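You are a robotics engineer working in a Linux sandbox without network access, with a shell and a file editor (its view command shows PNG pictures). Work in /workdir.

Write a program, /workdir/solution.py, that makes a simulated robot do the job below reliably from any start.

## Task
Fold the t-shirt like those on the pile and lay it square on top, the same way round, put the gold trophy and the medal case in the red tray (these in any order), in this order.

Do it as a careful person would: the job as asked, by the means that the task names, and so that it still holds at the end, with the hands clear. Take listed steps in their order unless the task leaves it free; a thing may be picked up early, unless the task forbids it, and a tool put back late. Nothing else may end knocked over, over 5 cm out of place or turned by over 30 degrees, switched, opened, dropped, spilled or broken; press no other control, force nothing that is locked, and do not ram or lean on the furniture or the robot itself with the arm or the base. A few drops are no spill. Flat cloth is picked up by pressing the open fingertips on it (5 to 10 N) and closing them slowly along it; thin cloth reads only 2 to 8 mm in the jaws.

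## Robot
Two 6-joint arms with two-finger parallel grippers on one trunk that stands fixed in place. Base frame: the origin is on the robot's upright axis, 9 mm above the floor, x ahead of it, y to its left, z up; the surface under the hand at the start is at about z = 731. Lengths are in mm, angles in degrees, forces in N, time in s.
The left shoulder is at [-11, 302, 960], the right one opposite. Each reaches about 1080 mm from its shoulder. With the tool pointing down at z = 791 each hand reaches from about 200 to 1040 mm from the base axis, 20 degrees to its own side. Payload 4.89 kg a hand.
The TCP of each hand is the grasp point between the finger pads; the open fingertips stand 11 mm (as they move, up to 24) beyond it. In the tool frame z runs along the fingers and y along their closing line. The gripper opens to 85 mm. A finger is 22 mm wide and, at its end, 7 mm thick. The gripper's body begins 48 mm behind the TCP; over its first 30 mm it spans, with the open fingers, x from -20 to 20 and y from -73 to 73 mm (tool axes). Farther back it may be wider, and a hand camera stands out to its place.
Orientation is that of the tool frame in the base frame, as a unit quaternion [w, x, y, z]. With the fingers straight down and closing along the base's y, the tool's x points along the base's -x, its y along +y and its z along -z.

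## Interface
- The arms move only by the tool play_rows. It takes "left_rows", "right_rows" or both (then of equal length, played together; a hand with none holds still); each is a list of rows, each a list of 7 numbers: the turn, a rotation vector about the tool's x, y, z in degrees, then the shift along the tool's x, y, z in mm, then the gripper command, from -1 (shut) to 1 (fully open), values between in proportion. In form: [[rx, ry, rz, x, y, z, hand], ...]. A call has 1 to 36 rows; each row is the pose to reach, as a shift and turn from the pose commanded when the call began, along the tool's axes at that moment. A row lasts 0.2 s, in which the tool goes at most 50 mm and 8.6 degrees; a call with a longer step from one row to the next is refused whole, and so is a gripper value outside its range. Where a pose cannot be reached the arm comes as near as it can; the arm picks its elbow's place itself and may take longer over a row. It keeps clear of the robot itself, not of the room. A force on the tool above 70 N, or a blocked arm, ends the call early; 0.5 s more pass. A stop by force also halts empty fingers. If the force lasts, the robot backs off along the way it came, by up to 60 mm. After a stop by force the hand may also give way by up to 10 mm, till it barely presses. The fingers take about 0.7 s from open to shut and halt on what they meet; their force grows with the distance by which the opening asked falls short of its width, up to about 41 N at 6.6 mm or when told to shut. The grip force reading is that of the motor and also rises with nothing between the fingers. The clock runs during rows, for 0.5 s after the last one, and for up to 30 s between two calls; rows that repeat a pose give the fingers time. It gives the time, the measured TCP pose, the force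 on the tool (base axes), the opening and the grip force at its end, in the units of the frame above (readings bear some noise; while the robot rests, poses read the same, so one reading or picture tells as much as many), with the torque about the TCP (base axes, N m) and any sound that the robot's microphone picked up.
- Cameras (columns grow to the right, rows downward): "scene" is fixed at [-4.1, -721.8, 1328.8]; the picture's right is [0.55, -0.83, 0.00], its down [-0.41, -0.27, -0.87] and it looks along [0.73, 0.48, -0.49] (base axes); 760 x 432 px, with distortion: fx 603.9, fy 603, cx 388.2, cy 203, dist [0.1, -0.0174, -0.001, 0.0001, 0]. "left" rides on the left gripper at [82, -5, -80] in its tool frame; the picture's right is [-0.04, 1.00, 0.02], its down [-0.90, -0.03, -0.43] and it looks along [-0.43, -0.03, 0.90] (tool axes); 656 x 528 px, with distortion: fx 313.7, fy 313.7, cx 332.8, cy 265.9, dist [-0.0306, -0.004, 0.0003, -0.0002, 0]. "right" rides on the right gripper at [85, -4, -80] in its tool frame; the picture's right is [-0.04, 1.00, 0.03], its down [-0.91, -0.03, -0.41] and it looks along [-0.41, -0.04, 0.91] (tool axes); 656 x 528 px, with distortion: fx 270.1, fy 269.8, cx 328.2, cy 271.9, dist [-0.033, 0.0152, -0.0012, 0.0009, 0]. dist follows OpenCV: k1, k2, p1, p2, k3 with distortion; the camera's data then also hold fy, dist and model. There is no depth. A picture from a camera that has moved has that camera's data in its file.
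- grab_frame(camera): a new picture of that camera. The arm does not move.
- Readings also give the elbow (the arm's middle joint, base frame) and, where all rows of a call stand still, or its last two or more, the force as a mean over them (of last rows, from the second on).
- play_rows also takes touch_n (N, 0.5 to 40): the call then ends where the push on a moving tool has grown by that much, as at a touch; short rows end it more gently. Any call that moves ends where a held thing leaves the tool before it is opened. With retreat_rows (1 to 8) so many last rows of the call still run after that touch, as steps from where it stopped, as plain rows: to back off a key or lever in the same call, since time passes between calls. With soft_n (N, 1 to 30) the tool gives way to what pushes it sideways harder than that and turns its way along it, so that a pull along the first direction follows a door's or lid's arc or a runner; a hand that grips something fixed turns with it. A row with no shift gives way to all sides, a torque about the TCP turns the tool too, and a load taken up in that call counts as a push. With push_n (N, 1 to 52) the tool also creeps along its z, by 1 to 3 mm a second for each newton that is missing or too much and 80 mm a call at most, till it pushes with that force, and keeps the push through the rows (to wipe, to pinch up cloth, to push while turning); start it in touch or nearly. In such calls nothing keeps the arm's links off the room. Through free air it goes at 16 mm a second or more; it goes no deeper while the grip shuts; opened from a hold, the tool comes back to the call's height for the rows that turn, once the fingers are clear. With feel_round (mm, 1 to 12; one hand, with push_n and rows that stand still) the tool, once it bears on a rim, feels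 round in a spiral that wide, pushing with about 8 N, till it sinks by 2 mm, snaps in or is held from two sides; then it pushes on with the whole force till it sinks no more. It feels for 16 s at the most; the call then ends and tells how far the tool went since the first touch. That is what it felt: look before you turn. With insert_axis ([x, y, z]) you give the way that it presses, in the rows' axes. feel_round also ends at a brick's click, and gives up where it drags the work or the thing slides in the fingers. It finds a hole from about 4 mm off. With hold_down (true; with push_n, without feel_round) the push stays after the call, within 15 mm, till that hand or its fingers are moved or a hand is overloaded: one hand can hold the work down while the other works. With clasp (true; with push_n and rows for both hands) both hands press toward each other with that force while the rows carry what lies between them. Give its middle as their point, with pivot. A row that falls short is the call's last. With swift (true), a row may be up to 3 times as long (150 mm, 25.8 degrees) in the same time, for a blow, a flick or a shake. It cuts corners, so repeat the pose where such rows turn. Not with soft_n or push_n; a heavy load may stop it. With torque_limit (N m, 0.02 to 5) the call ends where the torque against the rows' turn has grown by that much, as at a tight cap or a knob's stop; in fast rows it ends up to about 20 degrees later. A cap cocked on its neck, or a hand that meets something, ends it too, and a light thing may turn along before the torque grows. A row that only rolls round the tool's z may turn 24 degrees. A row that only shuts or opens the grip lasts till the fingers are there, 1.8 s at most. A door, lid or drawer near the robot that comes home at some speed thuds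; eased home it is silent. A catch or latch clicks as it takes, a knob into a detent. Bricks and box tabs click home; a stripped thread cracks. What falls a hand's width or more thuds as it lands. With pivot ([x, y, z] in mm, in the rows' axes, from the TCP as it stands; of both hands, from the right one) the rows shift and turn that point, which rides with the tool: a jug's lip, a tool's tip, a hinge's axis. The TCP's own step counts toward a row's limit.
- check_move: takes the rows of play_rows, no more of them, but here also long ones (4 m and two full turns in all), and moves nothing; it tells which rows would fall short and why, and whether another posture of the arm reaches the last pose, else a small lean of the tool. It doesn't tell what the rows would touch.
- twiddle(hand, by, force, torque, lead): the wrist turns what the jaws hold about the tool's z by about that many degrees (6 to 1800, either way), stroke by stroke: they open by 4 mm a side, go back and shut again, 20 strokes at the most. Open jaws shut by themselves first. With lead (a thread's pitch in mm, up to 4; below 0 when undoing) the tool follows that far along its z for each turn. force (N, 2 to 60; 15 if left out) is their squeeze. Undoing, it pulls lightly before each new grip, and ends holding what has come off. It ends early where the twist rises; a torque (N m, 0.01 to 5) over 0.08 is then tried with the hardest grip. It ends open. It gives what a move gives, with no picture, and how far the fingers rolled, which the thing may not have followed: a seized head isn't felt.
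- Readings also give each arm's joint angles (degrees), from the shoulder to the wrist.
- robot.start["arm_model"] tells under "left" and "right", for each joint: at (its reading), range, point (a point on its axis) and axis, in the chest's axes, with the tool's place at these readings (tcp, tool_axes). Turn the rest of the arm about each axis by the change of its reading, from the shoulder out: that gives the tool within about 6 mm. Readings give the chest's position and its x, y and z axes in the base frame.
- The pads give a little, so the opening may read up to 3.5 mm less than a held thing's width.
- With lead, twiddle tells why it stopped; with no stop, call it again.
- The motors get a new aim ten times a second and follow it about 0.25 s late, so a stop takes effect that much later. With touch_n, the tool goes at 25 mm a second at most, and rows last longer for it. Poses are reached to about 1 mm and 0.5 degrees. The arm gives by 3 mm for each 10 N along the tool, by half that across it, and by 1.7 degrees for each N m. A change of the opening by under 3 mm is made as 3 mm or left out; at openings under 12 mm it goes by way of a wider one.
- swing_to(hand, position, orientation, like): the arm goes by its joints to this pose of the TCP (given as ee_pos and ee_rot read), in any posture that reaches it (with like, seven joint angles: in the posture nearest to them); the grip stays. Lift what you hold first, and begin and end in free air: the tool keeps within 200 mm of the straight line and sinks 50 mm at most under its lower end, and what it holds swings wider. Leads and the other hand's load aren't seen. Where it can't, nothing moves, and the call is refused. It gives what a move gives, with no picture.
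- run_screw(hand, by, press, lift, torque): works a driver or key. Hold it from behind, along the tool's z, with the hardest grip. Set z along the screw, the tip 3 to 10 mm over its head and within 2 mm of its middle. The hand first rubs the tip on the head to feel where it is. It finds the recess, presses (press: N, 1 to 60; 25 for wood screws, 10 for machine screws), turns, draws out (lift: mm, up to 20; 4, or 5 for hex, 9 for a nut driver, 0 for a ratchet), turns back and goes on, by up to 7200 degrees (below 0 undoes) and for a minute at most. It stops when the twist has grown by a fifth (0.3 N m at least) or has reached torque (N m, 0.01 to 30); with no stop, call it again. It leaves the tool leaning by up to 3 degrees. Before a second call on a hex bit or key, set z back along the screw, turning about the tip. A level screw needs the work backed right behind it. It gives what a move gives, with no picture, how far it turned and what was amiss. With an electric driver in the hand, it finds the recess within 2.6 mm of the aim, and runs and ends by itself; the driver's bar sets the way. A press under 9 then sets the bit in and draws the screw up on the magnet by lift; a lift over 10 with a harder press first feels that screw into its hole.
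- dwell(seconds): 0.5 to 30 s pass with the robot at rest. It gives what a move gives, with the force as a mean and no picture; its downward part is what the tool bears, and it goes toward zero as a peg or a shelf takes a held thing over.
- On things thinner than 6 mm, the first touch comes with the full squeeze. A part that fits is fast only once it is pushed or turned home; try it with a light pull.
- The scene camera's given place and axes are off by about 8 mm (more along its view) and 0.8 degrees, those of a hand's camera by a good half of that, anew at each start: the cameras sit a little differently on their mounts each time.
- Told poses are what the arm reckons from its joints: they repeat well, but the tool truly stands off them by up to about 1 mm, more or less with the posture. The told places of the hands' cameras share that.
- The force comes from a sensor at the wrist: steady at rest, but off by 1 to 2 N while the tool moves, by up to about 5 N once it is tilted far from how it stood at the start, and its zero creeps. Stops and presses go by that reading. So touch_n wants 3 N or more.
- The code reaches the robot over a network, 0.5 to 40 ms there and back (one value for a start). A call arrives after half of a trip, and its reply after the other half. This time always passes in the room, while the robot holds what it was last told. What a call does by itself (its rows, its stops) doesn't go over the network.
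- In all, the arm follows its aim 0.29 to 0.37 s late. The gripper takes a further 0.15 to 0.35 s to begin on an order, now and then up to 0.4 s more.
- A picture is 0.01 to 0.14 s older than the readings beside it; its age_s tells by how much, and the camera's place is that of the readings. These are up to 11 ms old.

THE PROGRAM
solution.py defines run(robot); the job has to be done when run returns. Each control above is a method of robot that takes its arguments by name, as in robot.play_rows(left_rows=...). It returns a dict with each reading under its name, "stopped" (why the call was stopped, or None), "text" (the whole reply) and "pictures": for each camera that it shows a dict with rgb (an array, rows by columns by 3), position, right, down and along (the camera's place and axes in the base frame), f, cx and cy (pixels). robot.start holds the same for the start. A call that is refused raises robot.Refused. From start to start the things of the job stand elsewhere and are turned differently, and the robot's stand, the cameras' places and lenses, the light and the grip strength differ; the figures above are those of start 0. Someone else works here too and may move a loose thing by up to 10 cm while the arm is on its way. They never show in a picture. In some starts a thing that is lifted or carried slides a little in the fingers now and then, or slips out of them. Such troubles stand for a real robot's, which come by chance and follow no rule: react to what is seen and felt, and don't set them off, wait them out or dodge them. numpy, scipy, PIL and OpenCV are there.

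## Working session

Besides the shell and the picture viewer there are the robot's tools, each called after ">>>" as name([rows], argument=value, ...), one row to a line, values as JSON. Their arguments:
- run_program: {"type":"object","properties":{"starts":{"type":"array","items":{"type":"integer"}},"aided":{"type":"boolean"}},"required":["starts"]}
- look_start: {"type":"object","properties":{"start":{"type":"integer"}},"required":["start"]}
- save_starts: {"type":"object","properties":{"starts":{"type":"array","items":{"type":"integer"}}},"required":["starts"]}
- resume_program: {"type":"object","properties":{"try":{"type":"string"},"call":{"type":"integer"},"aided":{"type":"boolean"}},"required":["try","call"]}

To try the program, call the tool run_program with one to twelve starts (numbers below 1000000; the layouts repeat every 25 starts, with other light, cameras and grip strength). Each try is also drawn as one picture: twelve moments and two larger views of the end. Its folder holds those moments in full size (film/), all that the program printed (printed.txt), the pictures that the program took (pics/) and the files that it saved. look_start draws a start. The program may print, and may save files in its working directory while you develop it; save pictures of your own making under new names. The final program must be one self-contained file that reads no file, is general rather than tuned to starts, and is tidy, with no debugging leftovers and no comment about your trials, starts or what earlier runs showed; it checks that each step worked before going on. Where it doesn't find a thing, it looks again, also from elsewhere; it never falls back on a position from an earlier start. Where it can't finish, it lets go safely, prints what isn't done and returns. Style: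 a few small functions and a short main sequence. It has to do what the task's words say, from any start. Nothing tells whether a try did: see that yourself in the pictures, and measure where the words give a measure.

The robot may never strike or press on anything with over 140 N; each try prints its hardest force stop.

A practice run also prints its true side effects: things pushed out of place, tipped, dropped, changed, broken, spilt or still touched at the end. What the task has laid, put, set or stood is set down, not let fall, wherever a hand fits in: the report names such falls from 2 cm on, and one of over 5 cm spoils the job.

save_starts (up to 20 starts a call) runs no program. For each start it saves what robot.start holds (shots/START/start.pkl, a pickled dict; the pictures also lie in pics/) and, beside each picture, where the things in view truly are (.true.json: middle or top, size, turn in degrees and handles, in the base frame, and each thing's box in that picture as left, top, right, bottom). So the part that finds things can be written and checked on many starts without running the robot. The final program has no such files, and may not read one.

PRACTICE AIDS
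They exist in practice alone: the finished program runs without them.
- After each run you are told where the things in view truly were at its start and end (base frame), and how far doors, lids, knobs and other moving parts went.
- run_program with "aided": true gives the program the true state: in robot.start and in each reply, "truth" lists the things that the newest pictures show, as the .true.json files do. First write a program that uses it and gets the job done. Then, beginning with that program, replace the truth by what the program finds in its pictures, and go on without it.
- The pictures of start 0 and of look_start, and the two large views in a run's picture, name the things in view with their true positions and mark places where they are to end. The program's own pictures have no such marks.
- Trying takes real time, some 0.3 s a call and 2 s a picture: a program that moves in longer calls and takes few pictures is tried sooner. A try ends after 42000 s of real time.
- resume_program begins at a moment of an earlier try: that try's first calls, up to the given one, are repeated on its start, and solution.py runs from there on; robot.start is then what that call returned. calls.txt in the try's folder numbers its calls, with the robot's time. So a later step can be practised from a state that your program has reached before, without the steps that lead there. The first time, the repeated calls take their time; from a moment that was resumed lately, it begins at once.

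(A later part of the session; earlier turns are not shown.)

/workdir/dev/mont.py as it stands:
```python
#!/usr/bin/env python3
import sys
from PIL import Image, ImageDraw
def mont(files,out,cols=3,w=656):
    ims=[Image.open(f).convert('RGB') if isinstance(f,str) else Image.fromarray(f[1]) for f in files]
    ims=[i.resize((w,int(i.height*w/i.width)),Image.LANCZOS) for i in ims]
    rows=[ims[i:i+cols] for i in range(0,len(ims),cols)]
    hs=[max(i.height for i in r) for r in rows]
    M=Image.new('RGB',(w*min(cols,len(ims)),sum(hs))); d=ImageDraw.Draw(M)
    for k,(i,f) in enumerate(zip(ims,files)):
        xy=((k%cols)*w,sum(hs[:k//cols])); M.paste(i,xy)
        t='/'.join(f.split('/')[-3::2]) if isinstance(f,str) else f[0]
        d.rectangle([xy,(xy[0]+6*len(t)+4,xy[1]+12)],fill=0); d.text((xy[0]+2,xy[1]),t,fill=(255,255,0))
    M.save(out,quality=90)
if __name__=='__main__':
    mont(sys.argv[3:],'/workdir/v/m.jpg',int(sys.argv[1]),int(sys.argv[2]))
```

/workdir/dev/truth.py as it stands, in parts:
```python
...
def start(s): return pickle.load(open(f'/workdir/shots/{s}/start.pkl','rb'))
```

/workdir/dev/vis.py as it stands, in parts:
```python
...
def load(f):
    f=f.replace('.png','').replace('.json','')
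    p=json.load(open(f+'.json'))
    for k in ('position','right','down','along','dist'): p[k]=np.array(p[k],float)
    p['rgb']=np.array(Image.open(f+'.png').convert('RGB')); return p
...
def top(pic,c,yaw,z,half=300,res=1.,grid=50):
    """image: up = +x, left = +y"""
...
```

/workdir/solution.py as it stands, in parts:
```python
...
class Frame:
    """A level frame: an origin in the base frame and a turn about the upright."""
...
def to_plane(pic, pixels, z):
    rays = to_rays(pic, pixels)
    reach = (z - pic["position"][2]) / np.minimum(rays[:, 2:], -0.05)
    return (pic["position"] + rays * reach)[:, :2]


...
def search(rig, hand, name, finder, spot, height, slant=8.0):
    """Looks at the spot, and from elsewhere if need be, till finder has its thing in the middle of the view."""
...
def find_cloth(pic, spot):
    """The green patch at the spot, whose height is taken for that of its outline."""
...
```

>>> run_program(starts=[76,77,78,81,84,85,88,92,93,95,96,98])

```text
start 76: the program ran to its end; ended at 245 s after 122 calls; force stops 0; side effects: none; picture: runs/027_start76/film.png
truly, at the start (base frame, mm): green t-shirt middle [578.0, 180.0, 758.0], its own corners (two of the hem, then the upper outer ends) [[354.0, 19.0, 755.0], [349.0, 353.0, 755.0], [724.0, 363.0, 754.0], [704.0, -55.0, 755.0]], the middle of its top edge [720.0, 142.0, 768.0], 93% lying open; gold trophy middle [750.0, -151.0, 786.0], turned -171.0 degrees; prize tray top [702.0, -342.0, 757.0], turned 89.0 degrees; medal case middle [661.0, -183.0, 763.0], turned 96.0 degrees; red tray middle [702.0, -342.0, 764.0], turned 89.0 degrees; cream folding board middle [573.0, 193.0, 750.0], turned -88.0 degrees; small prize board middle [690.0, -270.0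, 750.0], turned -90.0 degrees; orange duster middle [867.0, -342.0, 771.0], its own corners [[880.0, -322.0, 754.0], [945.0, -396.0, 757.0], [914.0, -304.0, 794.0], [764.0, -241.0, 777.0]], 32% lying open; folded green t-shirt middle [461.0, -276.0, 784.0], turned -87.0 degrees; folded green t-shirt middle [471.0, -273.0, 763.0], turned -89.0 degrees; white shirt board middle [466.0, -271.0, 750.0], turned -88.0 degrees; blue dish middle [895.0, -346.0, 762.0], turned -86.0 degrees
truly, at the end (base frame, mm): green t-shirt middle [451.0, -275.0, 809.0], its own corners (two of the hem, then the upper outer ends) [[553.0, -234.0, 811.0], [561.0, -296.0, 809.0], [444.0, -323.0, 803.0], [438.0, -247.0, 799.0]], the middle of its top edge [556.0, -269.0, 802.0], 26% lying open; gold trophy middle [700.0, -361.0, 790.0], turned 180.0 degrees; prize tray top [701.0, -330.0, 757.0], turned 89.0 degrees; medal case middle [702.0, -309.0, 767.0], turned -1.0 degrees; folded green t-shirt middle [461.0, -276.0, 784.0], turned -87.0 degrees; folded green t-shirt middle [471.0, -273.0, 763.0], turned -89.0 degrees; white shirt board middle [466.0, -271.0, 750.0], turned -88.0 degrees; red tray middle [701.0, -330.0, 764.0], turned 89.0 degrees; small prize board middle [690.0, -270.0, 750.0], turned -90.0 degrees; cream folding board middle [573.0, 193.0, 750.0], turned -88.0 degrees; orange duster middle [867.0, -342.0, 771.0], its own corners [[880.0, -322.0, 754.0], [945.0, -396.0, 757.0], [914.0, -304.0, 794.0], [764.0, -241.0, 777.0]], 32% lying open

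start 77: the program ran to its end; ended at 262 s after 128 calls; force stops 0; side effects: none; picture: runs/027_start77/film.png
truly, at the start (base frame, mm): green t-shirt middle [699.0, 233.0, 757.0], its own corners (two of the hem, then the upper outer ends) [[485.0, 57.0, 755.0], [460.0, 390.0, 755.0], [836.0, 429.0, 754.0], [839.0, 3.0, 755.0]], the middle of its top edge [817.0, 203.0, 764.0], 93% lying open; gold trophy middle [899.0, -107.0, 789.0], turned 41.0 degrees; prize tray top [837.0, -278.0, 757.0], turned 94.0 degrees; medal case middle [806.0, -119.0, 763.0], turned 165.0 degrees; cream folding board middle [695.0, 243.0, 750.0], turned -85.0 degrees; folded green t-shirt middle [618.0, -202.0, 784.0], turned -81.0 degrees; folded green t-shirt middle [629.0, -195.0, 763.0], turned -84.0 degrees; white shirt board middle [623.0, -196.0, 750.0], turned -82.0 degrees; red tray middle [837.0, -278.0, 763.0], turned 94.0 degrees; small prize board middle [848.0, -207.0, 750.0], turned -87.0 degrees
truly, at the end (base frame, mm): green t-shirt middle [604.0, -203.0, 807.0], its own corners (two of the hem, then the upper outer ends) [[704.0, -144.0, 807.0], [717.0, -222.0, 801.0], [606.0, -278.0, 806.0], [582.0, -143.0, 803.0]], the middle of its top edge [709.0, -189.0, 799.0], 26% lying open; gold trophy middle [838.0, -309.0, 793.0], turned 6.0 degrees; prize tray top [837.0, -278.0, 757.0], turned 94.0 degrees; medal case middle [836.0, -248.0, 767.0], turned -176.0 degrees; folded green t-shirt middle [618.0, -202.0, 784.0], turned -81.0 degrees; folded green t-shirt middle [629.0, -195.0, 763.0], turned -84.0 degrees; white shirt board middle [623.0, -196.0, 750.0], turned -82.0 degrees; cream folding board middle [695.0, 243.0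, 750.0], turned -85.0 degrees; red tray middle [837.0, -278.0, 763.0], turned 94.0 degrees

start 78: the program ran to its end; ended at 228 s after 112 calls; force stops 0; side effects: none; picture: runs/027_start78/film.png
truly, at the start (base frame, mm): green t-shirt middle [526.0, 79.0, 743.0], its own corners (two of the hem, then the upper outer ends) [[287.0, -69.0, 741.0], [307.0, 263.0, 741.0], [604.0, 168.0, 763.0], [630.0, -171.0, 741.0]], the middle of its top edge [728.0, 75.0, 741.0], 98% lying open; gold trophy middle [660.0, -323.0, 772.0], turned 177.0 degrees; prize tray top [641.0, -453.0, 743.0], turned 89.0 degrees; medal case middle [732.0, -263.0, 748.0], turned -33.0 degrees; red tray middle [641.0, -453.0, 751.0], turned 89.0 degrees; folded green t-shirt middle [415.0, -353.0, 771.0], turned -90.0 degrees; small prize board middle [643.0, -393.0, 736.0], turned -91.0 degrees; folded green t-shirt middle [425.0, -350.0, 750.0], turned -93.0 degrees; white shirt board middle [420.0, -349.0, 736.0], turned -91.0 degrees; orange duster middle [797.0, -472.0, 758.0], its own corners [[814.0, -455.0, 740.0], [871.0, -534.0, 743.0], [849.0, -437.0, 784.0], [705.0, -369.0, 750.0]], 31% lying open; cream folding board middle [521.0, 85.0, 736.0], turned -93.0 degrees; blue dish middle [826.0, -479.0, 748.0], turned -90.0 degrees
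truly, at the end (base frame, mm): green t-shirt middle [408.0, -352.0, 794.0], its own corners (two of the hem, then the upper outer ends) [[510.0, -311.0, 793.0], [516.0, -390.0, 790.0], [388.0, -415.0, 793.0], [388.0, -343.0, 786.0]], the middle of its top edge [513.0, -351.0, 786.0], 26% lying open; gold trophy middle [643.0, -486.0, 776.0], turned -180.0 degrees; prize tray top [641.0, -453.0, 743.0], turned 89.0 degrees; medal case middle [641.0, -419.0, 754.0], turned 179.0 degrees; folded green t-shirt middle [415.0, -353.0, 771.0], turned -90.0 degrees; folded green t-shirt middle [425.0, -350.0, 750.0], turned -93.0 degrees; white shirt board middle [420.0, -349.0, 736.0], turned -91.0 degrees; red tray middle [641.0, -453.0, 751.0], turned 89.0 degrees; small prize board middle [643.0, -393.0, 736.0], turned -91.0 degrees; orange duster middle [798.0, -472.0, 757.0], its own corners [[814.0, -455.0, 740.0], [871.0, -534.0, 743.0], [849.0, -436.0, 783.0], [703.0, -370.0, 753.0]], 31% lying open; blue dish middle [826.0, -479.0, 748.0], turned -90.0 degrees; cream folding board middle [521.0, 85.0, 736.0], turned -93.0 degrees

start 81: the program ran to its end; ended at 228 s after 114 calls; force stops 0; side effects: none; picture: runs/027_start81/film.png
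truly, at the start (base frame, mm): green t-shirt middle [633.0, 126.0, 751.0], its own corners (two of the hem, then the upper outer ends) [[416.0, -57.0, 749.0], [394.0, 276.0, 749.0], [740.0, 369.0, 749.0], [774.0, -102.0, 750.0]], the middle of its top edge [818.0, 159.0, 749.0], 100% lying open; gold trophy middle [703.0, -302.0, 783.0], turned -63.0 degrees; prize tray top [705.0, -440.0, 752.0], turned 91.0 degrees; medal case middle [759.0, -248.0, 758.0], turned -38.0 degrees; red tray middle [705.0, -440.0, 759.0], turned 91.0 degrees; folded green t-shirt middle [480.0, -332.0, 779.0], turned -88.0 degrees; small prize board middle [710.0, -361.0, 745.0], turned -91.0 degrees; folded green t-shirt middle [490.0, -328.0, 758.0], turned -91.0 degrees; white shirt board middle [485.0, -327.0, 745.0], turned -90.0 degrees; cream folding board middle [614.0, 117.0, 745.0], turned -88.0 degrees; orange duster middle [881.0, -401.0, 766.0], its own corners [[894.0, -385.0, 748.0], [952.0, -464.0, 752.0], [938.0, -378.0, 802.0], [796.0, -287.0, 790.0]], 30% lying open; blue dish middle [907.0, -410.0, 757.0], turned -91.0 degrees
truly, at the end (base frame, mm): green t-shirt middle [471.0, -330.0, 803.0], its own corners (two of the hem, then the upper outer ends) [[573.0, -300.0, 802.0], [573.0, -354.0, 801.0], [458.0, -344.0, 794.0], [465.0, -314.0, 794.0]], the middle of its top edge [576.0, -332.0, 794.0], 26% lying open; gold trophy middle [706.0, -474.0, 787.0], turned 0.0 degrees; prize tray top [705.0, -440.0, 752.0], turned 91.0 degrees; medal case middle [705.0, -406.0, 762.0], turned -178.0 degrees; folded green t-shirt middle [480.0, -332.0, 779.0], turned -88.0 degrees; folded green t-shirt middle [490.0, -328.0, 758.0], turned -91.0 degrees; white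 shirt board middle [485.0, -327.0, 745.0], turned -90.0 degrees; red tray middle [705.0, -440.0, 759.0], turned 91.0 degrees; small prize board middle [710.0, -361.0, 745.0], turned -91.0 degrees; cream folding board middle [614.0, 117.0, 745.0], turned -88.0 degrees; orange duster middle [881.0, -401.0, 765.0], its own corners [[894.0, -385.0, 748.0], [952.0, -464.0, 752.0], [938.0, -377.0, 800.0], [797.0, -287.0, 790.0]], 30% lying open

start 84: the program ran to its end; ended at 255 s after 127 calls; force stops 0; side effects: none; picture: runs/027_start84/film.png
truly, at the start (base frame, mm): green t-shirt middle [468.0, 138.0, 747.0], its own corners (two of the hem, then the upper outer ends) [[231.0, -23.0, 745.0], [384.0, 181.0, 764.0], [581.0, 392.0, 746.0], [577.0, -112.0, 746.0]], the middle of its top edge [667.0, 139.0, 746.0], 98% lying open; gold trophy middle [570.0, -239.0, 777.0], turned 79.0 degrees; prize tray top [560.0, -394.0, 748.0], turned 90.0 degrees; medal case middle [638.0, -167.0, 754.0], turned 165.0 degrees; red tray middle [560.0, -394.0, 755.0], turned 90.0 degrees; orange duster middle [725.0, -370.0, 762.0], its own corners [[743.0, -354.0, 745.0], [793.0, -438.0, 748.0], [779.0, -347.0, 799.0], [638.0, -256.0, 775.0]], 31% lying open; cream folding board middle [458.0, 141.0, 741.0], turned -90.0 degrees; small prize board middle [561.0, -310.0, 741.0], turned -92.0 degrees; blue dish middle [754.0, -379.0, 752.0], turned -97.0 degrees; folded green t-shirt middle [340.0, -296.0, 775.0], turned -84.0 degrees; folded green t-shirt middle [352.0, -287.0, 754.0], turned -87.0 degrees; white shirt board middle [345.0, -290.0, 741.0], turned -86.0 degrees
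truly, at the end (base frame, mm): green t-shirt middle [327.0, -296.0, 799.0], its own corners (two of the hem, then the upper outer ends) [[432.0, -244.0, 800.0], [437.0, -325.0, 797.0], [320.0, -358.0, 794.0], [301.0, -305.0, 790.0]], the middle of its top edge [434.0, -289.0, 793.0], 27% lying open; gold trophy middle [561.0, -429.0, 782.0], turned 0.0 degrees; prize tray top [560.0, -394.0, 748.0], turned 90.0 degrees; medal case middle [560.0, -359.0, 758.0], turned -180.0 degrees; red tray middle [560.0, -394.0, 755.0], turned 90.0 degrees; small prize board middle [561.0, -310.0, 741.0], turned -92.0 degrees; folded green t-shirt middle [340.0, -296.0, 775.0], turned -84.0 degrees; orange duster middle [725.0, -370.0, 762.0], its own corners [[743.0, -354.0, 745.0], [793.0, -438.0, 748.0], [779.0, -347.0, 799.0], [638.0, -256.0, 775.0]], 31% lying open; folded green t-shirt middle [352.0, -287.0, 754.0], turned -87.0 degrees; white shirt board middle [345.0, -290.0, 741.0], turned -86.0 degrees; blue dish middle [754.0, -379.0, 752.0], turned -97.0 degrees; cream folding board middle [458.0, 141.0, 741.0], turned -90.0 degrees

start 85: the program ran to its end; ended at 218 s after 107 calls; force stops 0; side effects: none; picture: runs/027_start85/film.png
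truly, at the start (base frame, mm): green t-shirt middle [544.0, 70.0, 739.0], its own corners (two of the hem, then the upper outer ends) [[360.0, -74.0, 738.0], [323.0, 249.0, 738.0], [676.0, 313.0, 739.0], [634.0, -189.0, 739.0]], the middle of its top edge [744.0, 55.0, 738.0], 100% lying open; gold trophy middle [683.0, -281.0, 772.0], turned 121.0 degrees; prize tray top [615.0, -421.0, 741.0], turned 88.0 degrees; medal case middle [598.0, -239.0, 748.0], turned -17.0 degrees; cream folding board middle [537.0, 74.0, 734.0], turned -95.0 degrees; red tray middle [615.0, -421.0, 749.0], turned 88.0 degrees; folded green t-shirt middle [388.0, -341.0, 769.0], turned -97.0 degrees; small prize board middle [611.0, -373.0, 734.0], turned -96.0 degrees; folded green t-shirt middle [398.0, -340.0, 747.0], turned -100.0 degrees; white shirt board middle [394.0, -337.0, 734.0], turned -98.0 degrees; orange duster middle [758.0, -471.0, 756.0], its own corners [[775.0, -458.0, 738.0], [823.0, -543.0, 741.0], [810.0, -446.0, 793.0], [682.0, -351.0, 760.0]], 31% lying open; blue dish middle [786.0, -483.0, 746.0], turned -100.0 degrees
truly, at the end (base frame, mm): green t-shirt middle [375.0, -338.0, 792.0], its own corners (two of the hem, then the upper outer ends) [[469.0, -304.0, 807.0], [487.0, -385.0, 795.0], [358.0, -360.0, 784.0], [337.0, -326.0, 784.0]], the middle of its top edge [472.0, -343.0, 798.0], 27% lying open; gold trophy middle [615.0, -455.0, 776.0], turned 178.0 degrees; prize tray top [615.0, -421.0, 741.0], turned 88.0 degrees; medal case middle [618.0, -389.0, 752.0], turned -3.0 degrees; folded green t-shirt middle [388.0, -341.0, 769.0], turned -97.0 degrees; red tray middle [615.0, -421.0, 749.0], turned 88.0 degrees; small prize board middle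 [611.0, -373.0, 734.0], turned -96.0 degrees; folded green t-shirt middle [398.0, -340.0, 747.0], turned -100.0 degrees; white shirt board middle [394.0, -337.0, 734.0], turned -98.0 degrees; orange duster middle [758.0, -471.0, 756.0], its own corners [[775.0, -458.0, 738.0], [823.0, -543.0, 741.0], [810.0, -446.0, 793.0], [682.0, -351.0, 760.0]], 31% lying open; blue dish middle [786.0, -483.0, 746.0], turned -100.0 degrees; cream folding board middle [537.0, 74.0, 734.0], turned -95.0 degrees

start 88: the program ran to its end; ended at 275 s after 134 calls; force stops 0; side effects: none; picture: runs/027_start88/film.png
truly, at the start (base frame, mm): green t-shirt middle [694.0, 34.0, 746.0], its own corners (two of the hem, then the upper outer ends) [[456.0, -110.0, 743.0], [490.0, 222.0, 743.0], [848.0, 265.0, 745.0], [770.0, -219.0, 760.0]], the middle of its top edge [753.0, 45.0, 756.0], 88% lying open; gold trophy middle [751.0, -262.0, 774.0], turned 85.0 degrees; prize tray top [752.0, -486.0, 746.0], turned 80.0 degrees; medal case middle [830.0, -310.0, 751.0], turned 161.0 degrees; cream folding board middle [697.0, 33.0, 738.0], turned -96.0 degrees; folded green t-shirt middle [546.0, -377.0, 772.0], turned -97.0 degrees; folded green t-shirt middle [556.0, -376.0, 751.0], turned -100.0 degrees; white shirt board middle [552.0, -373.0, 738.0], turned -99.0 degrees; red tray middle [752.0, -486.0, 753.0], turned 80.0 degrees; small prize board middle [764.0, -416.0, 739.0], turned -100.0 degrees; orange duster middle [906.0, -541.0, 760.0], its own corners [[922.0, -526.0, 742.0], [975.0, -608.0, 745.0], [964.0, -521.0, 799.0], [826.0, -423.0, 778.0]], 31% lying open
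truly, at the end (base frame, mm): green t-shirt middle [534.0, -377.0, 795.0], its own corners (two of the hem, then the upper outer ends) [[651.0, -346.0, 798.0], [644.0, -428.0, 791.0], [488.0, -391.0, 788.0], [510.0, -352.0, 788.0]], the middle of its top edge [633.0, -393.0, 799.0], 27% lying open; gold trophy middle [747.0, -521.0, 778.0], turned 169.0 degrees; prize tray top [752.0, -486.0, 746.0], turned 80.0 degrees; medal case middle [760.0, -450.0, 755.0], turned 170.0 degrees; folded green t-shirt middle [546.0, -377.0, 772.0], turned -97.0 degrees; folded green t-shirt middle [556.0, -376.0, 751.0], turned -100.0 degrees; white shirt board middle [552.0, -373.0, 738.0], turned -99.0 degrees; red tray middle [752.0, -486.0, 753.0], turned 80.0 degrees; small prize board middle [764.0, -416.0, 739.0], turned -100.0 degrees

start 92: the program ran to its end; ended at 224 s after 112 calls; force stops 0; side effects: none; picture: runs/027_start92/film.png
truly, at the start (base frame, mm): green t-shirt middle [603.0, 22.0, 746.0], its own corners (two of the hem, then the upper outer ends) [[352.0, -114.0, 745.0], [402.0, 214.0, 745.0], [759.0, 243.0, 745.0], [630.0, -50.0, 759.0]], the middle of its top edge [803.0, -19.0, 745.0], 96% lying open; gold trophy middle [632.0, -373.0, 780.0], turned -6.0 degrees; prize tray top [613.0, -494.0, 747.0], turned 79.0 degrees; medal case middle [686.0, -317.0, 753.0], turned 23.0 degrees; folded green t-shirt middle [414.0, -407.0, 774.0], turned -106.0 degrees; folded green t-shirt middle [423.0, -412.0, 753.0], turned -109.0 degrees; white shirt board middle [420.0, -404.0, 740.0], turned -107.0 degrees; red tray middle [613.0, -494.0, 754.0], turned 79.0 degrees; small prize board middle [626.0, -430.0,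 740.0], turned -101.0 degrees; cream folding board middle [601.0, 17.0, 740.0], turned -98.0 degrees
truly, at the end (base frame, mm): green t-shirt middle [412.0, -407.0, 798.0], its own corners (two of the hem, then the upper outer ends) [[531.0, -400.0, 792.0], [508.0, -467.0, 794.0], [377.0, -468.0, 794.0], [427.0, -339.0, 793.0]], the middle of its top edge [510.0, -436.0, 795.0], 27% lying open; gold trophy middle [605.0, -525.0, 784.0], turned -12.0 degrees; prize tray top [613.0, -494.0, 747.0], turned 79.0 degrees; medal case middle [621.0, -463.0, 757.0], turned -11.0 degrees; folded green t-shirt middle [414.0, -407.0, 774.0], turned -106.0 degrees; folded green t-shirt middle [423.0, -412.0, 753.0], turned -109.0 degrees; white shirt board middle [420.0, -404.0, 740.0], turned -107.0 degrees; small prize board middle [626.0, -430.0, 740.0], turned -101.0 degrees; red tray middle [613.0, -494.0, 754.0], turned 79.0 degrees; orange duster middle [804.0, -546.0, 763.0], its own corners [[819.0, -530.0, 744.0], [868.0, -617.0, 748.0], [862.0, -520.0, 793.0], [724.0, -427.0, 767.0]], 31% lying open; blue dish middle [829.0, -557.0, 753.0], turned -98.0 degrees

start 93: the program ran to its end; ended at 86 s after 46 calls; force stops 0; side effects: none; picture: runs/027_start93/film.png
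truly, at the start (base frame, mm): green t-shirt middle [545.0, 126.0, 757.0], its own corners (two of the hem, then the upper outer ends) [[319.0, -51.0, 756.0], [442.0, 159.0, 760.0], [636.0, 388.0, 756.0], [672.0, -115.0, 756.0]], the middle of its top edge [741.0, 143.0, 756.0], 97% lying open; gold trophy middle [663.0, -291.0, 786.0], turned 27.0 degrees; prize tray top [662.0, -408.0, 757.0], turned 90.0 degrees; medal case middle [623.0, -238.0, 764.0], turned 95.0 degrees; cream folding board middle [533.0, 128.0, 751.0], turned -86.0 degrees; folded green t-shirt middle [429.0, -331.0, 785.0], turned -90.0 degrees; folded green t-shirt middle [439.0, -329.0, 764.0], turned -93.0 degrees; white shirt board middle [434.0, -326.0, 751.0], turned -91.0 degrees; red tray middle [662.0, -408.0, 764.0], turned 90.0 degrees; small prize board middle [649.0, -344.0, 750.0], turned -87.0 degrees; orange duster middle [819.0, -416.0, 773.0], its own corners [[832.0, -402.0, 755.0], [896.0, -474.0, 758.0], [868.0, -380.0, 807.0], [722.0, -312.0, 774.0]], 31% lying open
truly, at the end (base frame, mm): green t-shirt middle [479.0, 192.0, 758.0], its own corners (two of the hem, then the upper outer ends) [[261.0, 103.0, 764.0], [237.0, 284.0, 759.0], [566.0, 426.0, 751.0], [606.0, 140.0, 774.0]], the middle of its top edge [682.0, 186.0, 756.0], 78% lying open; gold trophy middle [663.0, -291.0, 786.0], turned 27.0 degrees; prize tray top [662.0, -408.0, 757.0], turned 90.0 degrees; medal case middle [623.0, -238.0, 764.0], turned 95.0 degrees; folded green t-shirt middle [429.0, -331.0, 785.0], turned -90.0 degrees; folded green t-shirt middle [439.0, -329.0, 764.0], turned -93.0 degrees; white shirt board middle [434.0, -326.0, 751.0], turned -91.0 degrees; red tray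 middle [662.0, -408.0, 764.0], turned 90.0 degrees; small prize board middle [649.0, -344.0, 750.0], turned -87.0 degrees; cream folding board middle [533.0, 128.0, 751.0], turned -86.0 degrees; orange duster middle [819.0, -416.0, 773.0], its own corners [[832.0, -402.0, 755.0], [896.0, -474.0, 758.0], [868.0, -380.0, 807.0], [722.0, -312.0, 774.0]], 31% lying open; blue dish middle [848.0, -422.0, 763.0], turned -89.0 degrees
Stopped, as the hands can't get at the t-shirt.
Not done: the t-shirt doesn't lie folded on the pile.
Not done: the gold trophy isn't in the tray.
Not done: the medal case isn't in the tray.

start 95: the program ran to its end; ended at 229 s after 110 calls; force stops 0; side effects: none; picture: runs/027_start95/film.png
truly, at the start (base frame, mm): green t-shirt middle [596.0, -27.0, 742.0], its own corners (two of the hem, then the upper outer ends) [[512.0, -90.0, 758.0], [391.0, 174.0, 741.0], [748.0, 200.0, 741.0], [657.0, -297.0, 741.0]], the middle of its top edge [789.0, -65.0, 741.0], 97% lying open; gold trophy middle [590.0, -462.0, 770.0], turned 114.0 degrees; prize tray top [556.0, -569.0, 742.0], turned 69.0 degrees; medal case middle [611.0, -389.0, 749.0], turned -15.0 degrees; cream folding board middle [584.0, -27.0, 736.0], turned -100.0 degrees; red tray middle [556.0, -569.0, 749.0], turned 69.0 degrees; small prize board middle [577.0, -501.0, 736.0], turned -107.0 degrees; folded green t-shirt middle [378.0, -421.0, 770.0], turned -109.0 degrees; folded green t-shirt middle [387.0, -426.0, 749.0], turned -112.0 degrees; white shirt board middle [384.0, -418.0, 736.0], turned -110.0 degrees; orange duster middle [718.0, -641.0, 758.0], its own corners [[735.0, -633.0, 740.0], [778.0, -717.0, 743.0], [773.0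, -617.0, 788.0], [650.0, -521.0, 756.0]], 32% lying open; blue dish middle [745.0, -656.0, 747.0], turned -103.0 degrees
truly, at the end (base frame, mm): green t-shirt middle [364.0, -415.0, 794.0], its own corners (two of the hem, then the upper outer ends) [[482.0, -407.0, 806.0], [458.0, -473.0, 788.0], [324.0, -451.0, 789.0], [326.0, -374.0, 787.0]], the middle of its top edge [463.0, -442.0, 786.0], 26% lying open; gold trophy middle [545.0, -600.0, 774.0], turned 159.0 degrees; prize tray top [556.0, -569.0, 742.0], turned 69.0 degrees; medal case middle [567.0, -539.0, 753.0], turned -21.0 degrees; folded green t-shirt middle [378.0, -421.0, 770.0], turned -109.0 degrees; folded green t-shirt middle [387.0, -426.0, 749.0], turned -112.0 degrees; small prize board middle [577.0, -501.0, 736.0], turned -107.0 degrees; white shirt board middle [384.0, -418.0, 736.0], turned -110.0 degrees; red tray middle [556.0, -569.0, 749.0], turned 69.0 degrees; orange duster middle [718.0, -641.0, 758.0], its own corners [[735.0, -633.0, 740.0], [778.0, -717.0, 743.0], [773.0, -617.0, 788.0], [650.0, -521.0, 756.0]], 32% lying open; blue dish middle [745.0, -656.0, 747.0], turned -103.0 degrees

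start 96: the program ran to its end; ended at 238 s after 120 calls; force stops 0; side effects: none; picture: runs/027_start96/film.png
truly, at the start (base frame, mm): green t-shirt middle [643.0, 90.0, 753.0], its own corners (two of the hem, then the upper outer ends) [[492.0, 60.0, 763.0], [432.0, 282.0, 753.0], [786.0, 325.0, 752.0], [724.0, -176.0, 753.0]], the middle of its top edge [842.0, 64.0, 752.0], 100% lying open; gold trophy middle [709.0, -322.0, 784.0], turned 110.0 degrees; prize tray top [690.0, -443.0, 753.0], turned 85.0 degrees; medal case middle [685.0, -261.0, 760.0], turned -6.0 degrees; folded green t-shirt middle [470.0, -320.0, 781.0], turned -89.0 degrees; folded green t-shirt middle [482.0, -312.0, 760.0], turned -92.0 degrees; white shirt board middle [475.0, -315.0, 747.0], turned -90.0 degrees; red tray middle [690.0, -443.0, 760.0], turned 85.0 degrees; small prize board middle [696.0, -373.0, 747.0], turned -95.0 degrees; cream folding board middle [635.0, 89.0, 747.0], turned -97.0 degrees; orange duster middle [849.0, -470.0, 768.0], its own corners [[868.0, -453.0, 751.0], [919.0, -537.0, 754.0], [902.0, -439.0, 795.0], [758.0, -360.0, 788.0]], 31% lying open
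truly, at the end (base frame, mm): green t-shirt middle [461.0, -317.0, 805.0], its own corners (two of the hem, then the upper outer ends) [[563.0, -279.0, 798.0], [566.0, -352.0, 805.0], [442.0, -350.0, 797.0], [411.0, -272.0, 801.0]], the middle of its top edge [564.0, -321.0, 795.0], 26% lying open; gold trophy middle [688.0, -474.0, 788.0], turned 176.0 degrees; prize tray top [690.0, -443.0, 753.0], turned 85.0 degrees; medal case middle [693.0, -413.0, 764.0], turned -4.0 degrees; folded green t-shirt middle [470.0, -320.0, 781.0], turned -89.0 degrees; folded green t-shirt middle [482.0, -312.0, 760.0], turned -92.0 degrees; white shirt board middle [475.0, -315.0, 747.0], turned -90.0 degrees; red tray middle [690.0, -443.0, 760.0], turned 85.0 degrees; small prize board middle [696.0, -373.0, 747.0], turned -95.0 degrees; orange duster middle [849.0, -470.0, 768.0], its own corners [[868.0, -453.0, 751.0], [919.0, -537.0, 754.0], [902.0, -439.0, 795.0], [758.0, -360.0, 788.0]], 31% lying open; cream folding board middle [635.0, 89.0, 747.0], turned -97.0 degrees

start 98: the program ran to its end; ended at 237 s after 116 calls; force stops 0; side effects: none; picture: runs/027_start98/film.png
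truly, at the start (base frame, mm): green t-shirt middle [654.0, 151.0, 758.0], its own corners (two of the hem, then the upper outer ends) [[563.0, 120.0, 770.0], [399.0, 280.0, 756.0], [732.0, 412.0, 757.0], [796.0, -89.0, 757.0]], the middle of its top edge [852.0, 173.0, 756.0], 97% lying open; gold trophy middle [731.0, -239.0, 791.0], turned -139.0 degrees; prize tray top [761.0, -362.0, 758.0], turned 97.0 degrees; medal case middle [769.0, -170.0, 765.0], turned -9.0 degrees; folded green t-shirt middle [525.0, -329.0, 785.0], turned -90.0 degrees; folded green t-shirt middle [535.0, -329.0, 764.0], turned -93.0 degrees; cream folding board middle [644.0, 146.0, 751.0], turned -83.0 degrees; white shirt board middle [531.0, -325.0, 751.0], turned -91.0 degrees; red tray middle [761.0, -362.0, 765.0], turned 97.0 degrees; small prize board middle [752.0, -288.0, 751.0], turned -83.0 degrees
truly, at the end (base frame, mm): green t-shirt middle [518.0, -330.0, 809.0], its own corners (two of the hem, then the upper outer ends) [[624.0, -288.0, 808.0], [632.0, -364.0, 803.0], [507.0, -387.0, 804.0], [493.0, -319.0, 801.0]], the middle of its top edge [621.0, -321.0, 805.0], 27% lying open; gold trophy middle [766.0, -395.0, 794.0], turned -172.0 degrees; prize tray top [761.0, -362.0, 758.0], turned 97.0 degrees; medal case middle [758.0, -327.0, 769.0], turned 8.0 degrees; folded green t-shirt middle [525.0, -329.0, 785.0], turned -90.0 degrees; folded green t-shirt middle [535.0, -329.0, 764.0], turned -93.0 degrees; white shirt board middle [531.0, -325.0, 751.0], turned -91.0 degrees; red tray middle [761.0, -362.0, 765.0], turned 97.0 degrees; small prize board middle [752.0, -288.0, 751.0], turned -83.0 degrees; cream folding board middle [644.0, 146.0, 751.0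], turned -83.0 degrees
```

```bash
cd /workdir/dev && cat > ends.py <<'E'
#!/usr/bin/env python3
"""ends.py RUN: the picture of the pile after the lay-down, for runs of the final build"""
import sys,re; sys.path.insert(0,'/workdir/dev'); sys.path.insert(0,'/workdir')
from vis import *
import solution as S
out=[]
for d in sorted(glob.glob(f'/workdir/runs/{sys.argv[1]}_*'),key=lambda d:int(re.search(r'start(\d+)',d)[1])):
    F=[f for f in sorted(glob.glob(d+'/pics/*.png')) if '/000_' not in f]
    k=max(i for i,f in enumerate(F) if 'left' in f)
    if len(F)<k+3: print(d,'no end'); continue
    n=lambda f:int(os.path.basename(f)[:3])
    j=k+1
    while n(F[j+1])-n(F[j])<5: j+=1
    z=json.load(open(glob.glob(d+'/pics/000_left.json')[0]))['position'][2]-1062.1+731+10+31 if len(sys.argv)<3 else 0
    p=load(F[j]); c=S.to_plane(p,[[p['cx'],p['cy']-60]],z)[0]
    pile=S.find_cloth(p,S.Frame([*c,z],0)); print(d[-8:],os.path.basename(F[j]),pile.frame.origin.round(),round(pile.frame.yaw,1),(2*pile.half).round())
    H=150;R=.5
    im=np.ascontiguousarray(top(load(F[j+1]),pile.frame.origin,pile.frame.yaw,z+24,H,R)); X=114.5
    for m,c in ((0,(255,255,0)),(15,(255,0,0))):
        cv2.rectangle(im,(int((H-94.5-m)/R),int((H-X-m)/R)),(int((H+94.5+m)/R),int((H+X+m)/R)),c,1)
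    out.append((os.path.basename(d),im))
mont(out,'/workdir/v/m.jpg',4,400)
E
python3 ends.py 027; ls ../runs/027_start93/pics; cat ../runs/027_start93/calls.txt | cut -c1-160
```

```text
_start76 084_right.png [ 450. -277.  869.] 3.4 [166. 136.]
_start77 087_right.png [ 613. -201.  791.] 9.0 [220. 179.]
_start78 086_right.png [ 409. -354.  855.] -0.1 [169. 138.]
_start81 089_right.png [ 470. -339.  856.] 1.5 [166. 135.]
_start84 084_right.png [ 332. -296.  853.] 5.7 [174. 141.]
_start85 078_right.png [ 390. -343.  774.] -7.3 [215. 175.]
_start88 110_right.png [ 543. -381.  770.] -6.9 [223. 182.]
_start92 081_right.png [ 401. -404.  864.] -15.1 [163. 133.]
/workdir/runs/027_start93 no end
_start95 083_right.png [ 371. -414.  797.] -18.9 [199. 162.]
_start96 084_right.png [ 461. -323.  854.] 1.3 [174. 142.]
_start98 086_right.png [ 515. -325.  879.] 0.2 [160. 131.]
000_left.json
000_left.png
000_right.json
000_right.png
000_scene.json
000_scene.png
002_left.json
002_left.png
004_left.json
004_left.png
007_left.json
007_left.png
009_left.json
009_left.png
012_left.json
012_left.png
014_right.json
014_right.png
017_right.json
017_right.png
025_right.json
025_right.png
027_left.json
027_left.png
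034_left.json
034_left.png
036_left.json
036_left.png
047_left.json
047_left.png
050_left.json
050_left.png
1 2.1 s play_rows
2 2.1 s grab_frame
3 3.8 s play_rows
4 3.9 s grab_frame
5 5.2 s play_rows
6 5.2 s grab_frame
7 8.5 s play_rows
8 8.6 s grab_frame
9 13.3 s play_rows
10 13.3 s grab_frame
11 16.6 s play_rows
12 16.6 s grab_frame
13 19.8 s play_rows
14 19.8 s grab_frame
15 22.3 s play_rows
16 24.2 s play_rows
17 26.1 s play_rows
18 27.6 s play_rows
19 31.9 s play_rows
20 31.9 s grab_frame
21 34.4 s play_rows
22 34.5 s grab_frame
23 37.7 s play_rows
24 39.0 s play_rows
25 42.2 s play_rows
26 45.5 s play_rows
27 45.5 s grab_frame
28 47.0 s play_rows
29 47.0 s grab_frame
30 50.9 s play_rows
31 53.6 s play_rows
32 55.9 s play_rows
33 57.8 s play_rows
34 60.2 s play_rows
35 65.1 s play_rows
36 69.2 s play_rows
37 69.2 s grab_frame
38 70.7 s play_rows
39 70.8 s grab_frame
40 75.2 s play_rows
41 76.7 s play_rows
42 78.2 s play_rows
43 79.1 s play_rows
44 79.9 s play_rows
45 84.6 s play_rows
46 85.8 s play_rows
```

View /workdir/v/m.jpg

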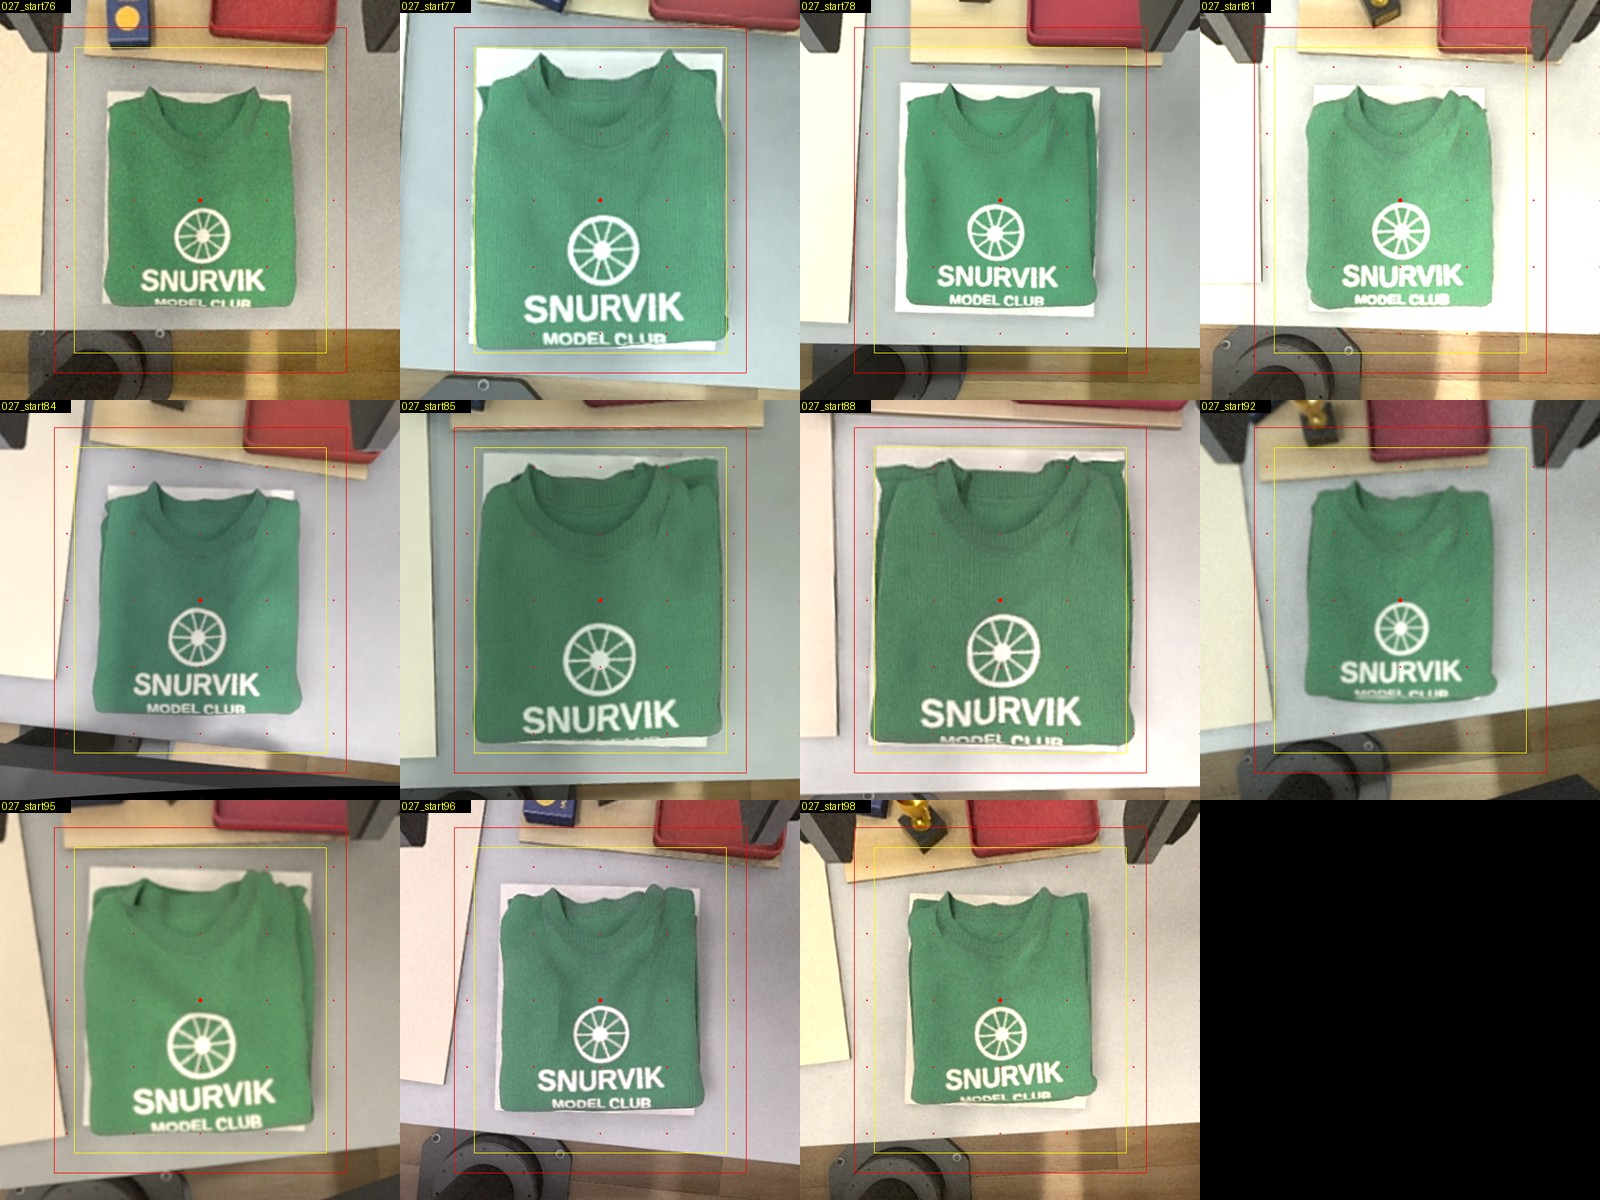

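View /workdir/runs/027_start93/film.png

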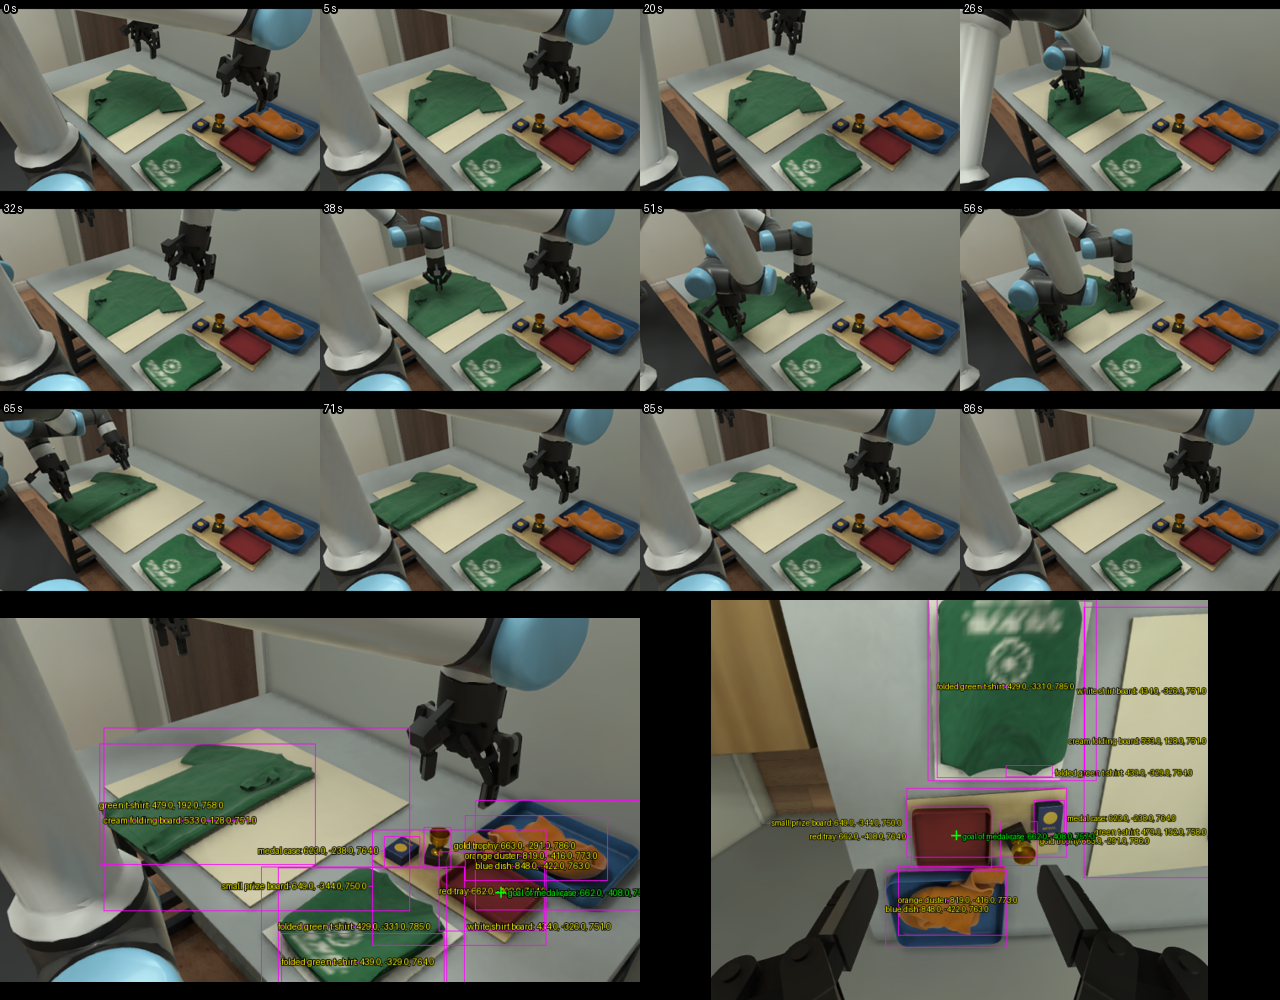

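```bash
cd /workdir/dev; cat > /tmp/e.py <<'E'
import sys,re; sys.path.insert(0,'/workdir/dev')
from vis import *
d='/workdir/runs/027_start93/pics/'
out=[(n,np.ascontiguousarray(top(load(d+n),[520,140,0],0,756,340,1))) for n in ('027_left','036_left','050_left')]
p=load(d+'012_left'); out.append(('012',p['rgb']))
p=load(d+'014_right'); out.append(('014',p['rgb']))
p=load(d+'009_left'); out.append(('009',p['rgb']))
mont(out,'/workdir/v/m.jpg',3,560)
E
python3 /tmp/e.py; grep -h -B6 -A1 '^spread' ../runs/018_start38/log.txt | cut -c1-200 | head -50; for d in ../runs/01[78]_* ../runs/020_*; do n=$(grep -c '^spread' $d/log.txt); if [ $n -gt 1 ]; then echo $d; grep '^spread' $d/log.txt | sed -E 's/([0-9]+\.[0-9])[0-9]+/\1/g'; fi; done
```

```text
#20 grab_frame right
#21 t=32.8/92 l[ 520.7  399.9 1029. ] F0.7 o85.0 r[ 569.2 -377.7 1035.9] F-0.6 o85.0
#22 grab_frame right
pile [ 546.1 -375.3  772.8] -6.894056921144349 [219.7 179.6]
#23 t=35.9/94 l[ 665.5   39.5 1167.8] F0.6 o85.0 r[ 519.8 -400.4 1029.1] F-0.5 o85.0
#24 grab_frame left
spread [699.6  33.5 741.8] -5.7890866944812105 0.7003484320557491 [222.4 -50.6] 93.66481393672227
#25 t=40.1/98 l[704.2   6.3 791.2] F-0.5 o2.1 r[ 519.6 -419.2 1029.1] F-0.4 o85.0
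#26 t=41.5/102 l[703.9   7.4 772.4] F0.5 o2.1
#27 t=44.6/145 l[927.6 -40.3 804.5] F-1.5 o2.1
#28 t=48.5/148 l[ 699.7   35.5 1169. ] F-0.5 o85.0 r[ 519.6 -400.2 1029.3] F-0.2 o85.0
#29 grab_frame left
spread [755.7  16.2 741.8] -4.728978669755963 0.8885017421602788 [222.8  52.2] 13.936195475294804
#30 t=52.6/152 l[873.9  65.6 792.2] F0.1 o3.8 r[ 520.5 -399.6 1029.2] F0.0 o85.0
#31 t=54.1/158 l[873.2  64.4 772.7] F0.0 o3.8
#32 t=56.1/178 l[992.4  50.6 802.3] F-0.8 o3.5
#33 t=59.8/181 l[ 751.3   19.  1168.9] F-0.3 o85.0 r[ 519.8 -400.  1029.1] F-0.3 o85.0
#34 grab_frame left
spread [756.9  15.5 741.8] -4.717801664921017 0.6515679442508711 [-227.  156.] 74.78722752730225
#35 t=64.0/185 l[722.2 160.9 790.9] F0.1 o2.4 r[ 519.8 -400.1 1029.1] F-0.3 o85.0
#36 t=65.4/193 l[720.3 162.4 772.5] F-0.1 o2.4
#37 t=68.1/225 l[524.4 192.3 806.7] F-1.1 o2.4
#38 t=71.7/227 l[ 754.9   18.3 1167.6] F-0.6 o85.0 r[ 520.  -400.1 1029.4] F0.1 o85.0
#39 grab_frame left
spread [755.7  15.8 741.8] -4.734655758507618 0.6445993031358885 [-227.  162.] 78.14467404587306
#40 t=74.5/231 l[ 831.7 -170.2  918.3] F-0.6 o42.0 r[ 579.2 -156.2  901.1] F-0.4 o42.3 !! left hand out of reach, approached as far as the arm can: row 9 (row 9: the arm would meet the other arm; shor
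../runs/017_start48
spread [647.2 145.6 754.9] 7.6 0.8 [-224.2 -167. ] 107.5
spread [646.9 145.9 754.9] 7.5 0.9 [220.  -45.1] 3.3
../runs/018_start26
spread [576.5 192.1 753.7] 1.6 0.6 [107.2 257.3] 78.0
spread [574.6 194.  753.7] 2.3 0.9 [211.9  66.5] 7.4
../runs/018_start27
spread [697.5 242.5 753.7] 5.1 0.6 [222.8  52.2] 77.5
spread [695.6 246.1 753.7] 5.5 0.9 [211.9  66.5] 6.6
../runs/018_start28
spread [522.3  86.  739.8] -2.7 0.8 [111.5 256.7] 94.0
spread [522.9  86.5 739.8] -2.7 1.0 [218.4  41.2] 3.3
../runs/018_start31
spread [626.1 129.  747.9] 4.9 0.6 [107.2 257.3] 23.3
spread [624.2 131.9 747.9] 6.1 0.9 [211.3  24.7] 10.6
../runs/018_start34
spread [460.6 138.4 744.5] -0.8 0.8 [-226.  167.] 100.4
spread [459.4 140.8 744.5] -0.6 0.9 [218.4  41.2] 2.3
../runs/018_start38
spread [699.6  33.5 741.8] -5.7 0.7 [222.4 -50.6] 93.6
spread [755.7  16.2 741.8] -4.7 0.8 [222.8  52.2] 13.9
spread [756.9  15.5 741.8] -4.7 0.6 [-227.  156.] 74.7
spread [755.7  15.8 741.8] -4.7 0.6 [-227.  162.] 78.1
../runs/018_start42
spread [600.1  15.8 743.4] -9.0 0.8 [ 108.7 -258.2] 104.1
spread [602.3   7.6 743.4] -9.6 0.9 [  22.5 -199.3] 3.7
../runs/018_start43
spread [535.1 127.1 754.2] 3.5 0.7 [-226.  167.] 107.5
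spread [534.  127.9 754.2] 4.3 0.9 [220.  -45.1] 1.7
../runs/018_start45
spread [587.3 -27.3 739.7] -10.0 0.8 [-227.  -163.8] 98.2
spread [587.  -26.3 739.7] -10.3 0.9 [220.  -45.1] 3.0
../runs/018_start46
spread [637.6  88.6 750.2] -6.9 0.8 [-224.2 -167. ] 74.5
spread [636.7  88.5 750.2] -7.1 1.0 [220.  -45.1] 3.1
../runs/018_start73
spread [647.  146.2 755.2] 7.7 0.8 [-224.2 -167. ] 109.9
spread [647.5 147.1 755.2] 7.6 0.9 [220.  -45.1] 3.7
../runs/020_start63
spread [698.6  33.6 742.7] -5.6 0.6 [222.4 -50.6] 94.3
spread [700.7  32.3 742.7] -5.8 0.9 [222.8  52.2] 10.2
```

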